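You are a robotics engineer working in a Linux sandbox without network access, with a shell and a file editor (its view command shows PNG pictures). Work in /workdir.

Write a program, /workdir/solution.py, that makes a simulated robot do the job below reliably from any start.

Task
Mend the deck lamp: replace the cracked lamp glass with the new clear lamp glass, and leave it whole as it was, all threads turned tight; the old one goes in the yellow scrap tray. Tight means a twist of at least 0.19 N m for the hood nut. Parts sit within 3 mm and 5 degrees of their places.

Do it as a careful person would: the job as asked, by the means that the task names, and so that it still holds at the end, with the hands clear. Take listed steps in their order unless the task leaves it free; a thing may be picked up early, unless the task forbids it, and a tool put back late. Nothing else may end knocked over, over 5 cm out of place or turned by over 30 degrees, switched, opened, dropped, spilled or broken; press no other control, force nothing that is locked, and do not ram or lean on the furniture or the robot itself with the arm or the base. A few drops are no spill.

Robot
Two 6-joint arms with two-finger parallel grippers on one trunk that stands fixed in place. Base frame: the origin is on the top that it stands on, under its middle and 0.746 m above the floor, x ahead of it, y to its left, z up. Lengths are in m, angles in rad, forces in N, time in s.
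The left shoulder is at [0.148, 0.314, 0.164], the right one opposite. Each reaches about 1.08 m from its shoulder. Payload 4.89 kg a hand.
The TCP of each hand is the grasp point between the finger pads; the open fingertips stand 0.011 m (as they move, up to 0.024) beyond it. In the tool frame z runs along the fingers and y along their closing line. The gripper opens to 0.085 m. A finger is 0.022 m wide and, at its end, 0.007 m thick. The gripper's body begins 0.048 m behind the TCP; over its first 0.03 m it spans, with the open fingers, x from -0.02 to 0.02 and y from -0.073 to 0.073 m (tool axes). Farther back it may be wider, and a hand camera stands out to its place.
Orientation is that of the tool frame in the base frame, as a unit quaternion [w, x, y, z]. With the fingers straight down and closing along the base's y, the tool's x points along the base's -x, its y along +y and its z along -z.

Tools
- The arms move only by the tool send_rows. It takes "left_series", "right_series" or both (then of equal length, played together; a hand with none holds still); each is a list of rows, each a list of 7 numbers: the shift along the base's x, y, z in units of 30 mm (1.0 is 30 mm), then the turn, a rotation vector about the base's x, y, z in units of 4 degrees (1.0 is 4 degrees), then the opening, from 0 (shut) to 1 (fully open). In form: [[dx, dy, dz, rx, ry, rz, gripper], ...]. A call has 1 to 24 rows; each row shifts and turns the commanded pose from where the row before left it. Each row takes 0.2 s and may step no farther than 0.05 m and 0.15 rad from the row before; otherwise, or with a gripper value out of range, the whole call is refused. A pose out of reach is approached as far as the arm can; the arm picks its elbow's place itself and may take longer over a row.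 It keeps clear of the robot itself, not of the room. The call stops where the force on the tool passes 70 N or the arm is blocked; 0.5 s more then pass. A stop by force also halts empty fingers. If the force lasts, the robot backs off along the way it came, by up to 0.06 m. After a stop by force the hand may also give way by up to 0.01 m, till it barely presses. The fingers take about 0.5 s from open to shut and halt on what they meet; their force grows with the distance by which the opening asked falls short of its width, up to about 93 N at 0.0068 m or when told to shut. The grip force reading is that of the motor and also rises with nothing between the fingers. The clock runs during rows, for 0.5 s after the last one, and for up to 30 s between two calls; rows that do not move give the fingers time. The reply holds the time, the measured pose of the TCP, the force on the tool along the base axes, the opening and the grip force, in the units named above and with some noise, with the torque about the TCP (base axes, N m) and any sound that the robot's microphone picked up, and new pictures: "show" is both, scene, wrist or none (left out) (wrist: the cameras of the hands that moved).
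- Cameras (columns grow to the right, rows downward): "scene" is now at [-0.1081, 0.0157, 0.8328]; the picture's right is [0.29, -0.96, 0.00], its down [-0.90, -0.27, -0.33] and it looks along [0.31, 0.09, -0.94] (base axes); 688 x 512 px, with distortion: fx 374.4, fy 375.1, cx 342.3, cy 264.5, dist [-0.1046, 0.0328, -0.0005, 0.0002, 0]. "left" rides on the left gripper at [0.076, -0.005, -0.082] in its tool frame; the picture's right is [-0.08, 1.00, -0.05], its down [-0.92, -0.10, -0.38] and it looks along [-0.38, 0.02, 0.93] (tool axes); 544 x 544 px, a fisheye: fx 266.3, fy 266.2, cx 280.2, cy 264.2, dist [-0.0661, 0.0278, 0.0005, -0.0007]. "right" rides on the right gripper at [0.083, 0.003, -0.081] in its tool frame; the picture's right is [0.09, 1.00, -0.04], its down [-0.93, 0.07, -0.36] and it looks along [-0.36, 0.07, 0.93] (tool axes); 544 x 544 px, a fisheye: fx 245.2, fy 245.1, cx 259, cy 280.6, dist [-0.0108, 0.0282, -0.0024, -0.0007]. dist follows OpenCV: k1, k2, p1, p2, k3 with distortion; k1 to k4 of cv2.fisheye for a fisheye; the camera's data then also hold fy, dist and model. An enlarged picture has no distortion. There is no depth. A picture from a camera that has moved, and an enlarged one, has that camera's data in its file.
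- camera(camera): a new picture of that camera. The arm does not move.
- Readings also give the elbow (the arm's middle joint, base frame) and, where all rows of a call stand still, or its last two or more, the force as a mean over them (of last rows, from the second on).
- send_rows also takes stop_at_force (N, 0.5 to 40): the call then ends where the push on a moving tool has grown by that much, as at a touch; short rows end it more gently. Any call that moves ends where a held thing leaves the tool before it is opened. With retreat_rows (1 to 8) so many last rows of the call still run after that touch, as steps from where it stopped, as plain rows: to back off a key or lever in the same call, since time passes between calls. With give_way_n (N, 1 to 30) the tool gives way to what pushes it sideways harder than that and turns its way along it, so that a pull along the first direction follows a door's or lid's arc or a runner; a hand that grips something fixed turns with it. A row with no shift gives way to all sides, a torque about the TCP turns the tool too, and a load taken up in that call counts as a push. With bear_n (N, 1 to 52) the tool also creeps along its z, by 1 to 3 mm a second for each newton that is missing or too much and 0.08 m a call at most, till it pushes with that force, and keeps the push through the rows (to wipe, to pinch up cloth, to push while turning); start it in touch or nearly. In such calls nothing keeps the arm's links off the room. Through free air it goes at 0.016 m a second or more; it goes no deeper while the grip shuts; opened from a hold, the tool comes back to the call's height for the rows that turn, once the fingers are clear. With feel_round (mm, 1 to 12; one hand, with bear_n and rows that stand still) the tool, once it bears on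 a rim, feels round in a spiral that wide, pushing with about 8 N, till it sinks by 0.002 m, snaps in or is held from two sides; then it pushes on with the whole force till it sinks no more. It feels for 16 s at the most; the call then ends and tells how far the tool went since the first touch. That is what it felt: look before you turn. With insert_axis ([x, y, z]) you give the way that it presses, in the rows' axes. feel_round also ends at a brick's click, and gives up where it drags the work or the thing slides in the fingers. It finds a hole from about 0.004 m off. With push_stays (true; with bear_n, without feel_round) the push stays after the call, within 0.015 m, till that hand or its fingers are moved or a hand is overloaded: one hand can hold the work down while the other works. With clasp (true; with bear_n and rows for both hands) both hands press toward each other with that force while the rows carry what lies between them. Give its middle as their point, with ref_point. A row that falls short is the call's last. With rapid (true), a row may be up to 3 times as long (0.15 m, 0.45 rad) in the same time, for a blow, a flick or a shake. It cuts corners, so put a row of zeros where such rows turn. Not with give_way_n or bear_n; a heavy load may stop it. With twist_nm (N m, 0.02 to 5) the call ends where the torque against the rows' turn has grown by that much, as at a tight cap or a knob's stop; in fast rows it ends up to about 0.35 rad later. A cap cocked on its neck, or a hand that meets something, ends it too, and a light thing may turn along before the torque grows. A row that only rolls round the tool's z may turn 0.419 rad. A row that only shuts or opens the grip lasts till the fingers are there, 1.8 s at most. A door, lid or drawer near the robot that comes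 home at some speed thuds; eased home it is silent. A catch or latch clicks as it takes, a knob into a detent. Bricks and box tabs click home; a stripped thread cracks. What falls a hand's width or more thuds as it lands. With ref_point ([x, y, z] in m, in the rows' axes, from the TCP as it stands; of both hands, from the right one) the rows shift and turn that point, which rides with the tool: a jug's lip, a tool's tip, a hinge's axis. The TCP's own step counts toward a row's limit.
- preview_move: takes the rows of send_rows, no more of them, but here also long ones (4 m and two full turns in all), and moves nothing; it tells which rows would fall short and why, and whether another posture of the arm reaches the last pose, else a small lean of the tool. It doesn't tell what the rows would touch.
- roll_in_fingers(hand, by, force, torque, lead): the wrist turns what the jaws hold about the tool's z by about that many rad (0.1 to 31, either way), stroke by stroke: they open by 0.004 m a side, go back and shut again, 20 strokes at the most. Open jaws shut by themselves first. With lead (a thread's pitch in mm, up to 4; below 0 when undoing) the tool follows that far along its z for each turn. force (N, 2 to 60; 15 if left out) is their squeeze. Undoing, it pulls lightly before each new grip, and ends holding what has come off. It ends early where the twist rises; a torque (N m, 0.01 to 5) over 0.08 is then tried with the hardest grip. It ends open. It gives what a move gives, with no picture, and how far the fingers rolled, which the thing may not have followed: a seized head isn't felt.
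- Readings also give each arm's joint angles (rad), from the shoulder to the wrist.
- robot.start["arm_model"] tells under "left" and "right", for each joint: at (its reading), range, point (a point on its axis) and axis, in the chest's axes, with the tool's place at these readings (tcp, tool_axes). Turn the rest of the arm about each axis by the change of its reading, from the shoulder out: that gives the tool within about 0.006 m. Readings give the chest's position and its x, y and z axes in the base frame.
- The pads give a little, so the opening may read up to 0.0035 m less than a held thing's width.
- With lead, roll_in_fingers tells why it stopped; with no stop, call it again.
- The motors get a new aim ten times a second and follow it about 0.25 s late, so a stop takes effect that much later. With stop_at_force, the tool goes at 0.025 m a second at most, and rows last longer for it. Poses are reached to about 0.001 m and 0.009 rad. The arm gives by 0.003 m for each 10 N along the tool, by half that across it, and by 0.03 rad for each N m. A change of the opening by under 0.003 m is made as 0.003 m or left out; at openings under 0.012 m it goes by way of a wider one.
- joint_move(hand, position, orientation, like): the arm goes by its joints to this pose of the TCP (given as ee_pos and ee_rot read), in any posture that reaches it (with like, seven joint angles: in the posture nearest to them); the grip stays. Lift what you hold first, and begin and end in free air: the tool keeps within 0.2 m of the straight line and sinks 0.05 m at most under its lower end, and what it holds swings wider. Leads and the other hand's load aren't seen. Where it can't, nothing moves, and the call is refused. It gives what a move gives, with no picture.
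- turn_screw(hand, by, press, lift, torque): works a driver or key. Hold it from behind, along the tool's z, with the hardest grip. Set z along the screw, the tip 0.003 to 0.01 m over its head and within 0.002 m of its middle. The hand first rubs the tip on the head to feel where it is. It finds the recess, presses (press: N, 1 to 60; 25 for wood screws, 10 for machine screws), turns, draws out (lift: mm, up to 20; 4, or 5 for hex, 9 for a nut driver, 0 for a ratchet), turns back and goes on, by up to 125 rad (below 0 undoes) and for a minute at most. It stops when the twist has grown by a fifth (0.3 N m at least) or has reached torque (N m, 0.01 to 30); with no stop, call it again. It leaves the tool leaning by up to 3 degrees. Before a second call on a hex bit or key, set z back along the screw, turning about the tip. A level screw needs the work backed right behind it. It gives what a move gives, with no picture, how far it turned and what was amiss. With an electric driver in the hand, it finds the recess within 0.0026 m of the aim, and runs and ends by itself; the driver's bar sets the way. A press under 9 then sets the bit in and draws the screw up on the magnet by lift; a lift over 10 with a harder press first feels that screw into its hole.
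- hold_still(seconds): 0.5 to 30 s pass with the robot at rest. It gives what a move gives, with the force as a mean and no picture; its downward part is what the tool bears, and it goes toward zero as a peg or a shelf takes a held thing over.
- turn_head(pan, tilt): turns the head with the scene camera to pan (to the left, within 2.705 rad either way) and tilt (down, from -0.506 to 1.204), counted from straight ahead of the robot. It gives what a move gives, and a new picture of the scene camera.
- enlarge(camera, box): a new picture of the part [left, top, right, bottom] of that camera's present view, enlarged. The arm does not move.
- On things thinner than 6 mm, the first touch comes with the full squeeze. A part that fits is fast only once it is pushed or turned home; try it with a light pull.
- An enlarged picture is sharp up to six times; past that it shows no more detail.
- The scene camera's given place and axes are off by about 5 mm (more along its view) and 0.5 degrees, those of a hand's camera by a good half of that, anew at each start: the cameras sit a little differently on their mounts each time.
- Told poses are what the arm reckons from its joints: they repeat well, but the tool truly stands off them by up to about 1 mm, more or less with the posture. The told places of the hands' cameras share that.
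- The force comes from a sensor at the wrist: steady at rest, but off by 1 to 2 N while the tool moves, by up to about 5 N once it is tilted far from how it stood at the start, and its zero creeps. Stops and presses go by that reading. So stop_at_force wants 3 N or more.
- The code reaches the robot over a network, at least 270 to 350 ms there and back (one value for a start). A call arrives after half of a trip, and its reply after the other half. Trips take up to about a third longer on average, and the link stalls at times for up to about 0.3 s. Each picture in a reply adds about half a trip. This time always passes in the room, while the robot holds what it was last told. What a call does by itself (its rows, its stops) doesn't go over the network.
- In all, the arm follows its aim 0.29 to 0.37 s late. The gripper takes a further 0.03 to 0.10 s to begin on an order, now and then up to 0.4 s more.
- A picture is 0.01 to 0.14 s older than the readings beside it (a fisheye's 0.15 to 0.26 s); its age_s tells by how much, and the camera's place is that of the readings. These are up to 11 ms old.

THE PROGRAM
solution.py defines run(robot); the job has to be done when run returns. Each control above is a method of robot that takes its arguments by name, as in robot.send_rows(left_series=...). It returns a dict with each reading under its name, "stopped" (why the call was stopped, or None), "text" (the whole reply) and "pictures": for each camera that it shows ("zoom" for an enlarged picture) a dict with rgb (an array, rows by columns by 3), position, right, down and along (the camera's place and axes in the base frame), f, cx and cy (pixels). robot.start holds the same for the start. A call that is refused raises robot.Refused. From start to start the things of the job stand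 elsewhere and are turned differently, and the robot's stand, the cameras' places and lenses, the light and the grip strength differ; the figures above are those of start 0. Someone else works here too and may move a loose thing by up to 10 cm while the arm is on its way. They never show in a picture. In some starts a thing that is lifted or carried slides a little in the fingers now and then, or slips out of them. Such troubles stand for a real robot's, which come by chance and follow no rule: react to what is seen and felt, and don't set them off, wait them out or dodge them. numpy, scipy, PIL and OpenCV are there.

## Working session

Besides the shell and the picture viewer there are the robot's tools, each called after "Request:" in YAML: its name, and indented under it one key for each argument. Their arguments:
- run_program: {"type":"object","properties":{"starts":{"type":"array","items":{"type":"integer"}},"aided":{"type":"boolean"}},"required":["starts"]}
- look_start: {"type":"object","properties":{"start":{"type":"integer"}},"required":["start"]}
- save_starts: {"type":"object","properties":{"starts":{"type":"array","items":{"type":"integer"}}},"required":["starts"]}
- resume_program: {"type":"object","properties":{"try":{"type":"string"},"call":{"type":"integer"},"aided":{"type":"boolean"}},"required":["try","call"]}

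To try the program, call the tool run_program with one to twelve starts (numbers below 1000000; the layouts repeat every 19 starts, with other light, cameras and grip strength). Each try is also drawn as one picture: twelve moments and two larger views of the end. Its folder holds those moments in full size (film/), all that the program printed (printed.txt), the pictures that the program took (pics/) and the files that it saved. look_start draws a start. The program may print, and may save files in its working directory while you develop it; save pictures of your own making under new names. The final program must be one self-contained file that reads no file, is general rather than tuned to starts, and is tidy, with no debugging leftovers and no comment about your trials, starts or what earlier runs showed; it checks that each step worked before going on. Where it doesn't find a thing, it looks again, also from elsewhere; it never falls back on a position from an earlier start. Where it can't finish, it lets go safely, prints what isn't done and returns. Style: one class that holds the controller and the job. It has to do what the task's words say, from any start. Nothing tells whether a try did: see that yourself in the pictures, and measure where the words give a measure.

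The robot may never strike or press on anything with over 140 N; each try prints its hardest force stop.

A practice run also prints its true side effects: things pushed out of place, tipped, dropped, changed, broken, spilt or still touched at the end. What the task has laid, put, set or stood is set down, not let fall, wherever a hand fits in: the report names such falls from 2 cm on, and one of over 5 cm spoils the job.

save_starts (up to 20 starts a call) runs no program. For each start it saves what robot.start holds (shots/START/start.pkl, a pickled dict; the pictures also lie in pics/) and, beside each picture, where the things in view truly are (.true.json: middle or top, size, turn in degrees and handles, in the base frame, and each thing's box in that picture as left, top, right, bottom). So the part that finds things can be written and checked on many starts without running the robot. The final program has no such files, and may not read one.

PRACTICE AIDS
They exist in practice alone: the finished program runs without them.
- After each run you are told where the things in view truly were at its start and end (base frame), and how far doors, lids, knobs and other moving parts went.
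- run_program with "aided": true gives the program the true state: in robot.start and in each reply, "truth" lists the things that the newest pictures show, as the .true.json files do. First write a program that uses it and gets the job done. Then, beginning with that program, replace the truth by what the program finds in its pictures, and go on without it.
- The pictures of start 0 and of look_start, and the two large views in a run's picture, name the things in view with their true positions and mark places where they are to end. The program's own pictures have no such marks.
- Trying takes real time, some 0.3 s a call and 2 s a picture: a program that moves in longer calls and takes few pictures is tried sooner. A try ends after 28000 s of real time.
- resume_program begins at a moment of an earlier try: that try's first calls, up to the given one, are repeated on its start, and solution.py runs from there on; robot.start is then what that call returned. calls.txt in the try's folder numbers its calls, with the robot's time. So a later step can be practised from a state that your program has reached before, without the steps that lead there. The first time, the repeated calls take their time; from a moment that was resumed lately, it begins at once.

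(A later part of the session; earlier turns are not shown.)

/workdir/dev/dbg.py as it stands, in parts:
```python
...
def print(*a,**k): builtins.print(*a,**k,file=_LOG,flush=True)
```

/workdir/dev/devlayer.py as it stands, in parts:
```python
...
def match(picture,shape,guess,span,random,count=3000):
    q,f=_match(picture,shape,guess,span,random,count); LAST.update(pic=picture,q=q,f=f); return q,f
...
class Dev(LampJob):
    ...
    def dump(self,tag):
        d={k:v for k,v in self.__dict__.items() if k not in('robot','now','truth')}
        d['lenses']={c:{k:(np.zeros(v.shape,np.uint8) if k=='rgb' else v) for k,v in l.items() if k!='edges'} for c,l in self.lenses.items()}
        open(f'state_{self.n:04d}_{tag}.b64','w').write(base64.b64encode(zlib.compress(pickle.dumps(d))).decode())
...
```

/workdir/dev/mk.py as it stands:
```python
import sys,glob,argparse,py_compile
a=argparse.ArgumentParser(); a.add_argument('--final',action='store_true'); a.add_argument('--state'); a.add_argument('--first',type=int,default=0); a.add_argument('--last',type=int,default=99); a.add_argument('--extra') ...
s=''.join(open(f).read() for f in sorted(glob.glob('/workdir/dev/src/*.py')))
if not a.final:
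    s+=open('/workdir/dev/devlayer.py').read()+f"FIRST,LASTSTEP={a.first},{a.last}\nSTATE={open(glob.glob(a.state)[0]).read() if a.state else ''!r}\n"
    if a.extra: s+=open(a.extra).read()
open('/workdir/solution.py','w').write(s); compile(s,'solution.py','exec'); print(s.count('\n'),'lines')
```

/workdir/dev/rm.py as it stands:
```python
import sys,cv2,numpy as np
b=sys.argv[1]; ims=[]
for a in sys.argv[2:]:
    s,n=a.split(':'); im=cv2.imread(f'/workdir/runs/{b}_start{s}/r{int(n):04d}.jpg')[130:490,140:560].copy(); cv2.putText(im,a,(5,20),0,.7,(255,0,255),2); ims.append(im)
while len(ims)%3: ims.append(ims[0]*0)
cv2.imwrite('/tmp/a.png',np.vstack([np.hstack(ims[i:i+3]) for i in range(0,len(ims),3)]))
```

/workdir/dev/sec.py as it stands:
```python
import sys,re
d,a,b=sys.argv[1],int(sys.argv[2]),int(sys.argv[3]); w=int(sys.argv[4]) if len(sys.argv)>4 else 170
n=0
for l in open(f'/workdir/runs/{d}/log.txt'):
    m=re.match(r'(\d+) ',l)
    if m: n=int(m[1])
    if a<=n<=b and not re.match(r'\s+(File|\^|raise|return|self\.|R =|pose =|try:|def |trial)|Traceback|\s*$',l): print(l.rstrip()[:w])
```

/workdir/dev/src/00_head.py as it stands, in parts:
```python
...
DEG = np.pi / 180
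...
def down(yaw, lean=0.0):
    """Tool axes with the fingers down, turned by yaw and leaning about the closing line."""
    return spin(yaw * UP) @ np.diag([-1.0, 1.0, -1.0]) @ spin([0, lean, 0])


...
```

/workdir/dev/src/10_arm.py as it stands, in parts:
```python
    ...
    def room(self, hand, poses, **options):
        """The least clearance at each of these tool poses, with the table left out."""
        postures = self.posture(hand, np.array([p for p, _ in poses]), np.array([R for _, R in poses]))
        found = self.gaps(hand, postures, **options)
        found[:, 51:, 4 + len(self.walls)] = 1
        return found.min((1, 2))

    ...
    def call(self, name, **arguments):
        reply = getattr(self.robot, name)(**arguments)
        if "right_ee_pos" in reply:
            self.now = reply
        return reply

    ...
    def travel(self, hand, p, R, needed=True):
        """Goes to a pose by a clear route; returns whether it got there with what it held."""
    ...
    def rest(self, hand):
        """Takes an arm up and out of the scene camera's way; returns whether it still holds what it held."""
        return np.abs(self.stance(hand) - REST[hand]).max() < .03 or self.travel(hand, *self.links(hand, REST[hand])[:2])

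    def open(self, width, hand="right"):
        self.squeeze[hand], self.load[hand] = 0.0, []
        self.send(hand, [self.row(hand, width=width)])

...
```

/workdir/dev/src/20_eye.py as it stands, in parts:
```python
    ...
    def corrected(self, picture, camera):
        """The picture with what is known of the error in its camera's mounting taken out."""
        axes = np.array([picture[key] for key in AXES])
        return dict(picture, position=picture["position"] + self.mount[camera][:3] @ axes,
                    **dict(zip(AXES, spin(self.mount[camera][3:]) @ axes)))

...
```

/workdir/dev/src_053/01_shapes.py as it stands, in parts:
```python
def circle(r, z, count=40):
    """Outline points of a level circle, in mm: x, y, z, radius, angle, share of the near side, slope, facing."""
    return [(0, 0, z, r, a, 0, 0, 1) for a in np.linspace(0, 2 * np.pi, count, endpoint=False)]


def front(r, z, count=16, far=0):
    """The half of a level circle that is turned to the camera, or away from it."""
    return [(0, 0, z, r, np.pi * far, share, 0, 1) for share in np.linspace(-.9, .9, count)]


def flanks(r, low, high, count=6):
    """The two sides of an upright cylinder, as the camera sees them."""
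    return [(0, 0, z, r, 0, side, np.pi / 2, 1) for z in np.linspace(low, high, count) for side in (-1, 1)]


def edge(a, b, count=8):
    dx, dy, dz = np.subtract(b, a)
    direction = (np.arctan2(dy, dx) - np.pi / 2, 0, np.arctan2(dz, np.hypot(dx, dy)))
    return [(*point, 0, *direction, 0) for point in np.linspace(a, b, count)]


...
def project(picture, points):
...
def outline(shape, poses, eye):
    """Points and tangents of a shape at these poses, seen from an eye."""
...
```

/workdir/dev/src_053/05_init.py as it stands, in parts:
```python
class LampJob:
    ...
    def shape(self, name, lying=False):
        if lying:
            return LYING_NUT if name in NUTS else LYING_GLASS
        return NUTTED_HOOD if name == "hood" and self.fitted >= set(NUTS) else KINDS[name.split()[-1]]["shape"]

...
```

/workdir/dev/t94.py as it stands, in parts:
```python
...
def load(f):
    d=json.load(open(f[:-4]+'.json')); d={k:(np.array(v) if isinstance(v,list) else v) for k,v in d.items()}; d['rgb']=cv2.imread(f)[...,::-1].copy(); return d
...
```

```bash
cd /workdir/dev; echo 102; python3 sec.py 054_start102 318 340 150 | grep -v "^ *[~^]" | head -32; echo 105; python3 sec.py 054_start105 448 458 150| grep -v "^ *[~^]" | head -20;  python3 sec.py 054_start105 668 682 150| grep -v "^ *[~^]" | head -24
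```

```text
102
318 [618] <lambda>.lift.shift._send r p[166.7 -113.0 43.7] y90.1 [0.1 0.1] F[ 0.2  0.8 -0.7] T0.0 w24.1 g36
319 [619] lay_down.carry.travel._send r p[184.9 -96.7 48.6] y90.2 [0.3 0. ] F[ 0.4  1.2 -0.5] T0.0 w24.1 g36
320   FIND NUT r ok 0.74 [185.2 -95.4 33.7] a[-89.8 0.6 0.1] s0.864 d[0.5 0.5 -0.3] err[0.2 0.6 0.7] y-45 t0
321 [621] lower.line.shift._send r p[183.8 -97.5 48.3] y90.1 [ 0.  -0.2] F[ 0.3  0.5 -0.2] T0.01 w24.1 g37
322 [623] lower.line.shift._send r p[183.9 -97.4 29.5] y90.1 [ 0.  -0.2] F[ 0.2  1.1 -0.8] T0.02 w24.1 g37
323 [625] lay_down.lower.shift._send r p[184.4 -97.2 23.8] y90.1 [ 0.  -0.2] F[0.7 0.6 0.7] T0.02 w24.1 g37 stopped in row 7 (right hand): the force o
324 [626] lay_down.release.open._send r p[184.4 -97.2 23.8] y90.1 [ 0.  -0.2] F[0.4 0.8 0.4] T0.01 w34.1 g0
325 [628] release.line.shift._send r p[184.1 -97.5 50.6] y90.1 [ 0.  -0.2] F[0.2 0.4 0.3] T0.0 w34.1 g0
  TRIAL ok right nut 42
  HOLD [-1.592  0.177 -0.    -0.505  2.326  0.037]
326 [629] nut.surround.open._send r p[184.1 -97.4 50.5] y90.1 [ 0.  -0.2] F[0.1 0.4 0.2] T0.0 w38.0 g0
327 [630] nut.surround.travel._send r p[247.8 -128.4 51.1] y90.2 [-0.2 -0. ] F[ 0.7  1.3 -0.4] T0.0 w38.0 g0
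328   FIND NUT r NONE 0.10 [252.7 -129.1 4.9] a[-89.8 0.0 0.0] s0.864 d[4.7 -1.0 -4.2] err[-46.3 -15.1 -18.1] y67 t90
329 [635] scans.rest.travel._send r p[359.4 -286.0 542.1] y-0.0 [0.  0.2] F[-0.3  0.8 -0.3] T-0.02 w38.0 g0
330   FIND NUT s NONE 0.40 [296.8 -115.4 8.8] a[-89.8 0.0 0.0] s0.864 d[48.8 12.7 0.0] err[-2.2 -1.4 -14.2] y67 t90
331   FIND NUT s NONE 0.33 [301.7 -115.1 8.8] a[-89.8 0.0 0.0] s0.864 d[4.8 0.3 0.0] err[2.7 -1.1 -14.2] y67 t90
332 [639] scans.let_lamp_go.shift._send l p[84.3 69.2 75.1] y-88.8  F[ 0.5 -0.5 -0.6] T0.04 w0.0 g60
333 [646] let_lamp_go.rest.travel._send l p[-5.6 116.7 419.9] y-74.7  F[-0.6  0.6 -0.2] T-0.02 w0.0 g60
334 [650] let_lamp_go.rest.travel._send l p[-186.0 345.7 690.6] y-131.5  F[-0.4 -0.1 -0.8] T0.02 w0.0 g60
335   FIND NUT s NONE 0.34 [300.2 -114.5 8.8] a[-89.8 0.0 0.0] s0.864 d[52.1 13.7 0.0] err[1.2 -0.5 -14.2] y67 t90
336   FIND NUT s NONE 0.34 [301.2 -115.1 8.8] a[-89.8 0.0 0.0] s0.864 d[1.0 -0.6 0.0] err[2.2 -1.1 -14.2] y67 t90
337   FIND NUT s ok 0.42 [297.0 -115.3 8.8] a[-89.8 0.0 0.0] s0.864 d[49.0 12.9 0.0] err[-2.0 -1.3 -14.2] y67 t90
338   FIND NUT s NONE 0.34 [303.0 -115.6 8.8] a[-89.8 0.0 0.0] s0.864 d[5.9 -0.3 0.0] err[4.0 -1.6 -14.2] y67 t90
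339   FIND LYING_NUT s ok 0.87 [291.7 -111.6 8.0] a[-203.1 0.0 90.0] s0.864 d[43.6 16.5 0.0] err[-7.3 2.4 -15.0] y67 t90
340   FIND LYING_NUT s ok 0.85 [291.8 -111.8 8.0] a[-203.1 0.0 90.0] s0.864 d[0.0 -0.2 0.0] err[-7.2 2.2 -15.0] y67 t90
105
449 [850] surround.drag_clear.open._send r p[254.9 -12.3 248.9] y20.3 [-0.   0.2] F[-0.9 -0.5  0.5] T-0.03 w18.9 g0
450 [855] surround.drag_clear.travel._send r p[319.8 50.0 88.4] y-108.2 [-0.3 -0.2] F[ 0.3 -0.6  0.6] T-0.02 w18.9 g0
451 [858] surround.drag_clear.shift._send r p[319.7 50.3 72.1] y-108.0 [-0.3 -0. ] F[ 0.6 -0.1  0.7] T-0.02 w18.9 g0 stopped in row 11 (right hand): t
452 [861] surround.drag_clear.shift._send r p[348.9 49.3 74.4] y-108.4 [-0.3  0.1] F[-2.5 -0.9  3. ] T-0.02 w18.9 g2
453 [863] surround.drag_clear.shift._send r p[349.3 49.8 104.3] y-108.4 [-0.2  0. ] F[-0.1 -0.1 -0.7] T-0.03 w18.9 g0
454 [865] <lambda>.surround.open._send r p[349.3 49.8 104.1] y-108.4 [-0.2  0. ] F[-0.2 -0.2 -0.7] T-0.03 w66.2 g0
  NOGRIP cracked glass -0.033857388669616614
  TRIAL FAILED cracked glass the hand has no room at the cracked glass
    R=super().grip_axes(name,pose,on_lamp,tried); i=np.abs(np.array(c)-R).max((1,2)).argmin()
RuntimeError: the hand has no room at the cracked glass
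455 [866] let_go.lift_hand.open._send r p[349.3 49.8 104.0] y-108.4 [-0.2  0. ] F[-0.1 -0.2 -0.8] T-0.03 w74.4 g0
456 [870] let_go.lift_hand.shift._send r p[349.2 49.6 163.4] y-108.4 [-0.2  0. ] F[-1.2 -0.8 -0.7] T-0.04 w74.4 g0
457 [876] trial.rest.travel._send r p[360.2 -285.9 540.6] y-0.0 [0.1 0.2] F[-0.3 -0.8 -0.3] T-0.02 w74.4 g0
458 [877] <lambda>.surround.open._send r p[360.2 -285.7 540.5] y-0.1 [0.  0.1] F[-0.3 -0.7 -0.4] T-0.02 w66.2 g0
668 [1253] search.scans.travel._send r p[225.6 99.6 250.0] y150.0 [-0.1  0.3] F[-0.8 -0.9 -0.1] T-0.03 w33.3 g0
669   FIND NUT r NONE 0.42 [372.4 -64.4 12.6] a[-96.3 0.0 0.0] s0.870 d[83.0 -126.9 0.0] err[94.4 145.6 -13.4] y0 t90
670   FIND NUT r NONE 0.28 [371.9 -62.9 12.6] a[-96.3 0.0 0.0] s0.870 d[-0.5 1.5 0.0] err[93.9 147.1 -13.4] y0 t90
671   FIND LYING_NUT r ok 0.54 [287.0 64.8 11.7] a[-54.1 0.0 90.0] s0.870 d[-2.4 2.2 0.0] err[9.0 274.8 -14.3] y0 t90
672   FIND LYING_NUT r ok 0.48 [282.4 62.3 11.7] a[-56.6 0.0 90.0] s0.870 d[-4.7 -2.4 0.0] err[4.4 272.3 -14.3] y0 t90
  OUTCOME 673 right nut [206.9 75.5 11.7] a[-142.0 0.0 90.0] s0.870 {((0.278, -0.21, 0.01), 90), ((0.296, -0.256, 0.006), 0)}
674 [1260] surround.drag_clear.open._send r p[225.5 99.8 249.8] y149.9 [0.1 0.2] F[-1.  -0.8 -0.1] T-0.04 w8.1 g0
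675 [1263] surround.drag_clear.travel._send r p[217.8 83.8 59.1] y-141.9 [-0.4 -0. ] F[-0.6 -0.5  0.4] T-0.02 w8.1 g0
676 [1266] surround.drag_clear.shift._send r p[217.9 84.4 38.1] y-142.1 [-0.3  0. ] F[ 0.1 -1.5 -0.3] T-0.02 w8.1 g0
677 [1268] surround.drag_clear.shift._send r p[218.0 84.1 68.0] y-142.1 [-0.3  0. ] F[-1.  -0.5 -0.3] T-0.04 w8.1 g0
678 [1270] nut.surround.open._send r p[218.0 84.1 67.9] y-142.1 [-0.3  0. ] F[-1.  -0.5 -0.3] T-0.04 w38.1 g0
  GRIP right nut room -6 lean -0.20
679 [1271] nut.surround.travel._send r p[217.1 83.5 65.4] y-142.0 [-9.2 -7.3] F[-0.9 -0.8 -0.6] T-0.03 w38.1 g0
680   FIND LYING_NUT r NONE 0.06 [222.4 95.0 6.2] a[41.4 0.0 90.0] s0.870 d[5.2 11.4 -5.4] err[-55.6 305.0 -19.8] y0 t90
681 [1278] scans.rest.travel._send r p[349.6 -104.6 303.0] y108.8 [-5.7 -0.5] F[-1.3 -1.1 -0.5] T-0.04 w38.1 g0
682 [1284] scans.rest.travel._send r p[359.9 -286.3 542.7] y-0.0 [0.2 0.2] F[-0.7 -0.2 -0.3] T-0.03 w38.1 g0
```

```bash
cd /workdir/dev && python3 rm.py 054 101:702 102:309 105:448 105:673 107:605 115:627 && echo ok
```

```text
ok
```

View /tmp/a.png

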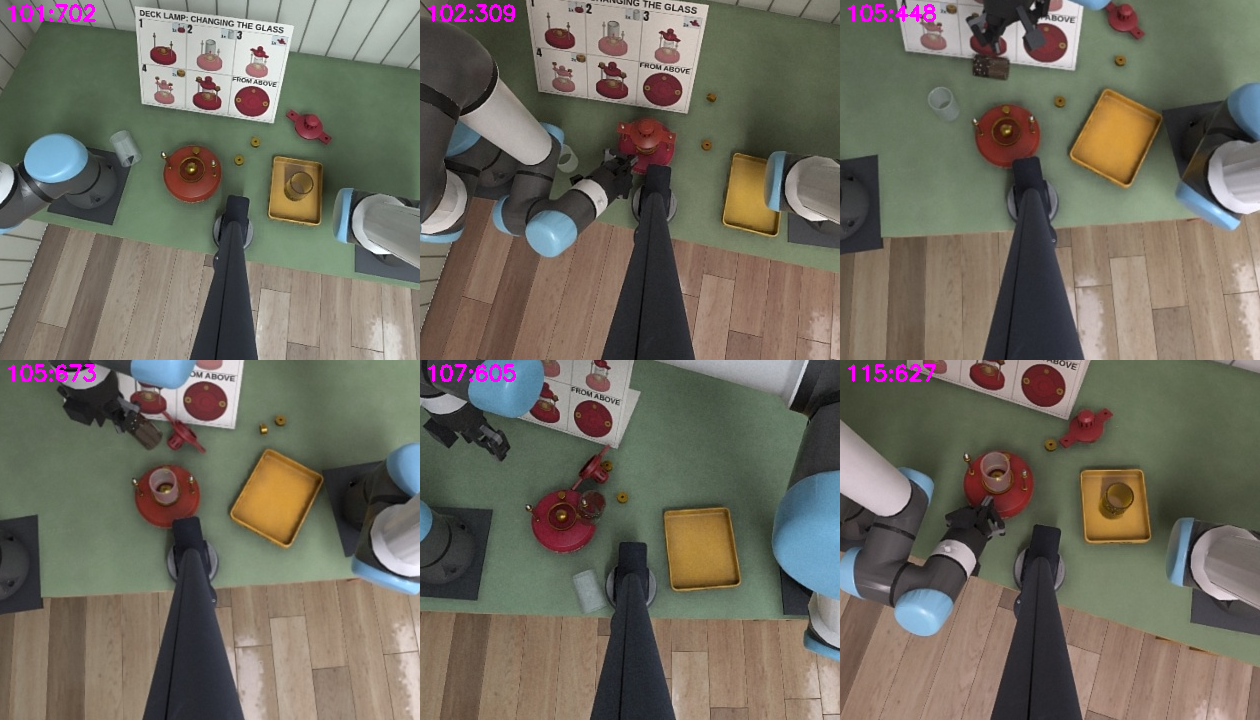

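```bash
cd /workdir/dev && cp -r src src_054 && cat ed.py ol.py && ls ../runs/054_start103/state* ../runs/054_start102/state* | tr '\n' ' ' && cat > xlh.py <<'EOF'
def extra(self):
    self.rest('right')
    c=np.array([.274,-.009,.024]); out=[]
    def shot(cam):
        lens=self.lens(cam); whole=np.array(lens['rgb'].shape[1::-1]); u=project(lens,c[None])[0]
        half=np.clip(np.linalg.norm(project(lens,(c+.09*lens['right'])[None])[0]-u),whole[1]/12,whole[1]/3); u=np.clip(u,half,whole-half)
        r=self.call('enlarge',camera=cam,box=[int(v) for v in (*(u-half),*(u+half))]); out.append((self.corrected(r['pictures']['zoom'],cam),r['truth']))
    shot('scene')
    for yaw in (30,90,150,210):
        for z in (.16,):
            R=down(yaw*DEG); p=np.array([*c[:2],z])
            if self.room('right',[(p,R)])[0]>.01 and self.travel('right',p,R,needed=False): shot('right')
    pickle.dump((out,self.table,self.size),open('lh.pkl','wb'))
EOF
python3 mk.py --first 99 --state '../runs/054_start103/state_06*_fail.b64' --extra xlh.py
```

```text
import glob
def rep(a,b,n=1):
    hits=[f for f in sorted(glob.glob('/workdir/dev/src/*.py'))+['/workdir/dev/devlayer.py'] if a in open(f).read()]
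    total=sum(open(f).read().count(a) for f in hits)
    assert total==n,(total,a)
    for f in hits:
        s=open(f).read(); open(f,'w').write(s.replace(a,b))
def meth(name,new):
    """replace a whole method"""
    import re
    for f in sorted(glob.glob('/workdir/dev/src/*.py')):
        s=open(f).read(); m=re.search(r'^    def '+name+r'\(.*?(?=^    def |^    @|^    # ---|^def |\Z)',s,re.S|re.M)
        if m:
            old=m[0]; tail=old[len(old.rstrip('\n')):]
            open(f,'w').write(s[:m.start()]+(new.strip('\n')+tail if new else '')+s[m.end():]); return
    raise KeyError(name)
"""offline helper: load a state dump + poses"""
import pickle,base64,zlib,glob,numpy as np,sys
src=''.join(open(f).read() for f in sorted(glob.glob('/workdir/dev/src/*.py')))
exec(src)
np.set_printoptions(precision=4, suppress=True, linewidth=170)
class FR: pass
def job(state=None,start=0):
    r=FR(); r.start=pickle.load(open(f'/workdir/shots/{start}/start.pkl','rb')); j=LampJob(r); j.now=dict(j.now)
    if state: j.__dict__.update(pickle.loads(zlib.decompress(base64.b64decode(open(glob.glob(state)[0]).read()))))
    return j
def setpose(j,hand,p,R):
    x,y,z,w=Rotation.from_matrix(R).as_quat(); j.now[hand+'_ee_pos']=np.array(p); j.now[hand+'_ee_rot']=[w,x,y,z]
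../runs/054_start102/state_0000_s0.b64 ../runs/054_start102/state_0004_s1.b64 ../runs/054_start102/state_0032_s2.b64 ../runs/054_start102/state_0035_s3.b64 ../runs/054_start102/state_0038_s4.b64 ../runs/054_start102/state_0118_s5.b64 ../runs/054_start102/state_0199_s99.b64 ../runs/054_start102/state_0208_puton.b64 ../runs/054_start102/state_0211_recover.b64 ../runs/054_start102/state_0261_recover.b64 ../runs/054_start102/state_0274_puton.b64 ../runs/054_start102/state_0305_recover.b64 ../runs/054_start102/state_0348_fail.b64 ../runs/054_start102/state_0364_recover.b64 ../runs/054_start102/state_0398_fail.b64 ../runs/054_start102/state_0414_recover.b64 ../runs/054_start102/state_0477_recover.b64 ../runs/054_start102/state_0510_puton.b64 ../runs/054_start102/state_0513_recover.b64 ../runs/054_start102/state_0525_puton.b64 ../runs/054_start102/state_0549_puton.b64 ../runs/054_start102/state_0552_recover.b64 ../runs/054_start102/state_0565_puton.b64 ../runs/054_start103/state_0000_s0.b64 ../runs/054_start103/state_0004_s1.b64 ../runs/054_start103/state_0032_s2.b64 ../runs/054_start103/state_0035_s3.b64 ../runs/054_start103/state_0038_s4.b64 ../runs/054_start103/state_0120_recover.b64 ../runs/054_start103/state_0249_s5.b64 ../runs/054_start103/state_0330_s99.b64 ../runs/054_start103/state_0339_puton.b64 ../runs/054_start103/state_0342_recover.b64 ../runs/054_start103/state_0355_puton.b64 ../runs/054_start103/state_0406_recover.b64 ../runs/054_start103/state_0434_recover.b64 ../runs/054_start103/state_0469_puton.b64 ../runs/054_start103/state_0472_recover.b64 ../runs/054_start103/state_0556_puton.b64 ../runs/054_start103/state_0587_recover.b64 ../runs/054_start103/state_0620_recover.b64 ../runs/054_start103/state_0654_fail.b64 ../runs/054_start103/state_0670_recover.b64 ../runs/054_start103/state_0717_puton.b64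 ../runs/054_start103/state_0720_recover.b64 ../runs/054_start103/state_0732_puton.b64 ../runs/054_start103/state_0756_puton.b64 ../runs/054_start103/state_0759_recover.b64 ../runs/054_start103/state_0782_puton.b64 ../runs/054_start103/state_0800_puton.b64 ../runs/054_start103/state_0803_recover.b64 ../runs/054_start103/state_0878_recover.b64 ../runs/054_start103/state_0891_puton.b64 1575 lines
```

Request:
resume_program:
  try: "054_start103"
  call: 654
  aided: true

```text
start 103: the program ran to its end; ended at 1255 s after 11 calls; force stops 0; side effects: dl nut0 was dropped, not set down; dl hood was dropped, not set down; dl nut1 was dropped, not set down; picture: runs/055_start103/film.png
truly, at the start (base frame, m): clear lamp glass middle [0.116, 0.224, 0.038], turned -111.0 degrees; lamp hood middle [0.139, 0.039, 0.15], turned -95.0 degrees; hood nut middle [0.144, 0.099, 0.14], turned -95.0 degrees; hood nut middle [0.134, -0.02, 0.14], turned -95.0 degrees; cracked lamp glass middle [0.139, 0.039, 0.085], turned -95.0 degrees; yellow scrap tray top [0.08, -0.248, 0.001], turned -65.0 degrees; leaflet middle [0.468, 0.081, 0.12], turned -86.0 degrees
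truly, at the end (base frame, m): clear lamp glass middle [0.073, 0.262, 0.038], turned -111.0 degrees; lamp hood middle [0.274, -0.009, 0.024], turned -93.0 degrees; hood nut middle [0.266, -0.049, 0.004], turned 106.0 degrees; hood nut middle [0.201, -0.096, 0.004], turned -143.0 degrees; cracked lamp glass middle [0.14, 0.041, 0.085], turned -92.0 degrees; yellow scrap tray top [0.08, -0.248, 0.001], turned -65.0 degrees; deck lamp middle [0.14, 0.041, 0.071], turned -92.0 degrees; leaflet middle [0.468, 0.081, 0.12], turned -86.0 degrees; scrap tray middle [0.08, -0.248, 0.012], turned -65.0 degrees
Not done: the right nut and the left nut did not feel tight.
```

```bash
cd /workdir/dev && python3 -c "
import pickle,cv2,numpy as np
o,t,s=pickle.load(open('../runs/055_start103/lh.pkl','rb')); print(len(o),t,s)
print([x for x in o[0][1] if 'lamp hood' in x['name']])
ims=[cv2.resize(p['rgb'][...,::-1],(440,440)) for p,_ in o]
while len(ims)%3: ims.append(ims[0]*0)
cv2.imwrite('/tmp/a.png',np.vstack([np.hstack(ims[i:i+3]) for i in range(0,len(ims),3)]))
"
```

```text
5 -0.002744613072421853 0.9485074786052039
[{'name': 'lamp hood', 'centre': [0.274, -0.009, 0.024], 'size': [0.144, 0.08, 0.062], 'yaw': -93.0, 'tilt': 118, 'foot_top_z': [-0.034, 0.083]}]
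```

View /tmp/a.png

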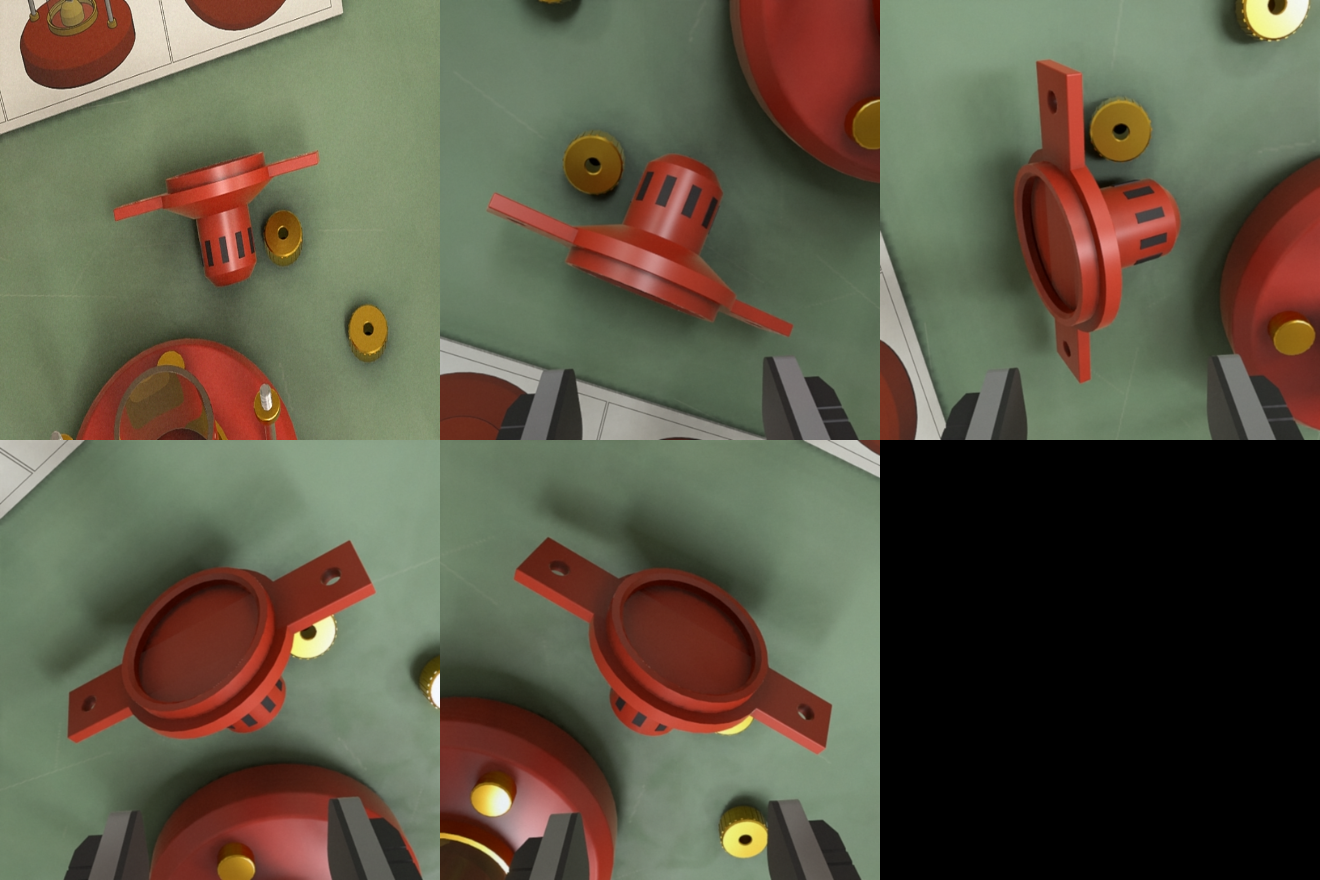

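```bash
cd /workdir/dev && for a in "106 522 560" "111 806 825" "115 426 445"; do set -- $a; echo "# $1"; python3 sec.py 054_start$1 $2 $3 140 | grep -E "FIND|stopped" | head -12; done
cat > lh.py <<'EOF'
from ol import *
o,t,s=pickle.load(open('../runs/055_start103/lh.pkl','rb'))
def mkshape(rs=36):
    L=front(42,0)+front(42,-6)+front(rs,-14)+flanks(19.5,16,42)
    for end in (-1,1):
        L+=edge((-13.8,45*end,0),(-13.8,74*end,0))+edge((-13.8,45*end,-6),(-13.8,74*end,-6))+edge((-12,75.4*end,-3),(12,75.4*end,-3),4)
    return L
rng=np.random.default_rng(0); ims=[]
for p,_ in o:
    for rs in (34,35,37,36):
        L=mkshape(rs)
        q,f=match(p,L,[.28,-.009,t+.037*s,0,0,2.06,s],[.03,.03,0,np.pi,0,0,0],rng,30000)
        q,f=match(p,L,q,[.005,.005,.004,.1,0,0,0],rng); print(rs,q,f)
    im=p['rgb'][...,::-1].copy()
    for u,v in project(p,outline(L,q[None],p['position'])[0][0]): cv2.circle(im,(int(u),int(v)),2,(255,255,0),-1)
    ims.append(cv2.resize(im,(440,440)))
while len(ims)%3: ims.append(ims[0]*0)
cv2.imwrite('/tmp/a.png',np.vstack([np.hstack(ims[i:i+3]) for i in range(0,len(ims),3)]))
EOF
python3 lh.py
```

```text
# 106
522   FIND HOOD r NONE 0.22 [392.4 -137.4 4.2] a[17.4 0.0 0.0] s0.954 d[-3.7 -8.9 0.0] err[144.4 6.6 -9.6] y-36 t5
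524   FIND HOOD r NONE 0.24 [333.9 -62.3 4.2] a[-16.9 0.0 0.0] s0.954 d[-81.0 52.3 0.0] err[85.9 81.7 -9.6] y-36 t5
525   FIND HOOD r NONE 0.16 [342.0 -65.9 4.2] a[-8.4 0.0 0.0] s0.954 d[8.1 -3.7 0.0] err[94.0 78.1 -9.6] y-36 t5
530   FIND HOOD r ok 0.47 [245.2 -141.2 7.3] a[56.1 0.0 0.0] s0.954 d[-2.7 4.4 3.1] err[-2.8 2.8 -6.4] y-36 t5
533   FIND HOOD r NONE 0.33 [243.8 -141.0 6.8] a[56.9 0.0 0.0] s0.954 d[-1.4 0.2 -0.5] err[-4.2 3.0 -6.9] y-36 t5
537   FIND HOOD r ok 0.45 [244.7 -141.7 6.3] a[56.1 0.0 0.0] s0.954 d[-0.5 -0.6 -1.0] err[-3.3 2.3 -7.4] y-36 t5
540   FIND HOOD r NONE 0.34 [244.1 -140.8 7.0] a[56.9 0.0 0.0] s0.954 d[-0.7 0.9 0.7] err[-3.9 3.2 -6.7] y-36 t5
544   FIND HOOD r ok 0.45 [245.0 -141.5 6.6] a[56.1 0.0 0.0] s0.954 d[0.3 0.3 0.3] err[-3.0 2.5 -7.1] y-36 t5
547   FIND HOOD r NONE 0.34 [243.9 -140.9 6.9] a[56.8 0.0 0.0] s0.954 d[-1.1 0.5 0.2] err[-4.1 3.1 -6.9] y-36 t5
551   FIND HOOD r ok 0.46 [245.0 -141.6 6.5] a[56.1 0.0 0.0] s0.954 d[0.0 -0.1 -0.1] err[-3.0 2.4 -7.2] y-36 t5
554   FIND HOOD r NONE 0.33 [244.1 -141.0 6.8] a[56.8 0.0 0.0] s0.954 d[-0.9 0.6 0.3] err[-3.9 3.0 -6.9] y-36 t5
558   FIND HOOD r ok 0.45 [244.8 -141.6 6.7] a[56.1 0.0 0.0] s0.954 d[-0.2 -0.0 0.1] err[-3.2 2.4 -7.1] y-36 t5
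# 111
806   FIND HOOD r NONE 0.15 [95.7 125.7 6.0] a[30.4 0.0 0.0] s0.916 d[-7.8 -3.0 0.0] err[-146.3 91.7 -18.6] y-125 t10
808   FIND HOOD r NONE 0.18 [341.8 318.4 6.0] a[-30.7 0.0 0.0] s0.916 d[35.7 141.1 0.0] err[99.8 284.4 -18.6] y-125 t10
809   FIND HOOD r NONE 0.13 [350.5 315.6 6.0] a[-39.7 0.0 0.0] s0.916 d[8.7 -2.8 0.0] err[108.5 281.6 -18.6] y-125 t10
813   FIND HOOD r NONE 0.31 [237.8 31.0 14.8] a[-40.1 0.0 0.0] s0.916 d[-4.1 -1.6 8.8] err[-4.2 -3.0 -9.8] y-125 t10
816   FIND HOOD s ok 0.55 [241.6 32.7 6.0] a[-32.8 0.0 0.0] s0.916 d[-0.4 0.1 0.0] err[-0.4 -1.3 -18.6] y-125 t10
817   FIND HOOD s ok 0.50 [241.9 32.6 6.0] a[-32.6 0.0 0.0] s0.916 d[0.3 -0.1 0.0] err[-0.1 -1.4 -18.6] y-125 t10
818   FIND HOOD s ok 0.49 [241.7 32.5 6.0] a[-32.7 0.0 0.0] s0.916 d[-0.2 -0.1 0.0] err[-0.3 -1.5 -18.6] y-125 t10
819   FIND HOOD s ok 0.50 [241.8 32.5 6.0] a[-32.6 0.0 0.0] s0.916 d[0.1 -0.0 0.0] err[-0.2 -1.5 -18.6] y-125 t10
820   FIND HOOD s ok 0.56 [241.3 32.4 6.0] a[-32.8 0.0 0.0] s0.916 d[-0.7 -0.2 0.0] err[-0.7 -1.6 -18.6] y-125 t10
821   FIND HOOD s ok 0.50 [241.8 32.5 6.0] a[-32.6 0.0 0.0] s0.916 d[0.5 0.1 0.0] err[-0.2 -1.5 -18.6] y-125 t10
822   FIND HOOD s ok 0.56 [241.6 32.7 6.0] a[-32.9 0.0 0.0] s0.916 d[-0.3 -149.9 0.0] err[-0.4 -1.3 -18.6] y-125 t10
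823   FIND HOOD s ok 0.50 [241.9 32.6 6.0] a[-32.6 0.0 0.0] s0.916 d[0.3 -0.1 0.0] err[-0.1 -1.4 -18.6] y-125 t10
# 115
426   FIND HOOD r NONE 0.20 [441.9 -38.2 10.7] a[57.1 0.0 0.0] s0.951 d[4.8 2.4 0.0] err[101.9 -0.2 -20.2] y-42 t13
428   FIND HOOD r NONE 0.21 [412.7 99.1 10.7] a[-26.9 0.0 0.0] s0.951 d[-88.9 91.9 0.0] err[72.7 137.1 -20.2] y-42 t13
429   FIND HOOD r NONE 0.14 [410.7 90.7 10.7] a[-20.8 0.0 0.0] s0.951 d[-1.9 -8.4 0.0] err[70.7 128.7 -20.2] y-42 t13
434   FIND HOOD r NONE 0.34 [339.8 -43.6 17.8] a[46.7 0.0 0.0] s0.951 d[-1.0 -2.6 7.0] err[-0.2 -5.6 -13.1] y-42 t13
437   FIND HOOD s ok 0.48 [341.1 -40.6 10.7] a[49.5 0.0 0.0] s0.951 d[0.3 0.4 0.0] err[1.1 -2.6 -20.2] y-42 t13
438   FIND HOOD s ok 0.44 [341.2 -40.7 10.7] a[49.1 0.0 0.0] s0.951 d[0.0 -0.1 0.0] err[1.2 -2.7 -20.2] y-42 t13
439   FIND HOOD s ok 0.46 [340.8 -40.8 10.7] a[49.5 0.0 0.0] s0.951 d[-0.1 0.2 0.0] err[0.8 -2.8 -20.2] y-42 t13
440   FIND HOOD s ok 0.44 [341.5 -40.5 10.7] a[48.7 0.0 0.0] s0.951 d[0.8 0.3 0.0] err[1.5 -2.5 -20.2] y-42 t13
441   FIND HOOD s ok 0.48 [342.3 -41.4 10.7] a[49.6 0.0 0.0] s0.951 d[1.5 -0.4 0.0] err[2.3 -3.4 -20.2] y-42 t13
442   FIND HOOD s ok 0.45 [341.0 -40.9 10.7] a[49.4 0.0 0.0] s0.951 d[-1.3 0.5 0.0] err[1.0 -2.9 -20.2] y-42 t13
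443   FIND HOOD s ok 0.48 [341.2 -40.6 10.7] a[49.5 0.0 0.0] s0.951 d[0.4 -149.6 0.0] err[1.2 -2.6 -20.2] y-42 t13
444   FIND HOOD s ok 0.45 [341.4 -40.4 10.7] a[48.7 0.0 0.0] s0.951 d[0.2 0.2 0.0] err[1.4 -2.4 -20.2] y-42 t13
34 [ 0.2871 -0.0093  0.0361 -3.1254  0.      2.06    0.9485] 0.5493202123891225
35 [ 0.2885 -0.0094  0.0333 -3.1255  0.      2.06    0.9485] 0.5483181841656785
37 [ 0.2875 -0.0093  0.0353 -3.1255  0.      2.06    0.9485] 0.5234689177753094
36 [ 0.2893 -0.0094  0.0319 -3.1259  0.      2.06    0.9485] 0.5378167232551513
34 [ 0.2879 -0.0083  0.0325 -3.1401  0.      2.06    0.9485] 0.6579731789284667
35 [ 0.2879 -0.0083  0.0323 -3.14    0.      2.06    0.9485] 0.6472233043844764
37 [ 0.2879 -0.0083  0.0326 -3.14    0.      2.06    0.9485] 0.6162990649438537
36 [ 0.2878 -0.0084  0.0326 -3.1397  0.      2.06    0.9485] 0.6294027907047951
34 [ 0.2882 -0.005   0.0285  3.0955  0.      2.06    0.9485] 0.4731588191506079
35 [ 0.2882 -0.005   0.0288  3.0958  0.      2.06    0.9485] 0.45958308319875185
37 [ 0.2882 -0.005   0.0289  3.0962  0.      2.06    0.9485] 0.4354554207962968
36 [ 0.2881 -0.0057  0.0316  3.0958  0.      2.06    0.9485] 0.45646854626635625
34 [ 0.2889 -0.0083  0.0347  3.0477  0.      2.06    0.9485] 0.49360018254409405
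35 [ 0.2873 -0.0072  0.0294  3.0471  0.      2.06    0.9485] 0.5093419988368636
37 [ 0.2884 -0.0053  0.0321  3.0463  0.      2.06    0.9485] 0.5266709208307887
36 [ 0.2889 -0.0062  0.0339  3.0472  0.      2.06    0.9485] 0.5065946689632939
34 [ 0.2898 -0.0055  0.036   3.052   0.      2.06    0.9485] 0.5416491439437339
35 [ 0.2898 -0.0058  0.0362  3.0518  0.      2.06    0.9485] 0.5342233927963648
37 [ 0.2894 -0.0055  0.0347  3.053   0.      2.06    0.9485] 0.5856049734642215
36 [ 0.2894 -0.0059  0.0352  3.0527  0.      2.06    0.9485] 0.5735714228051334
```

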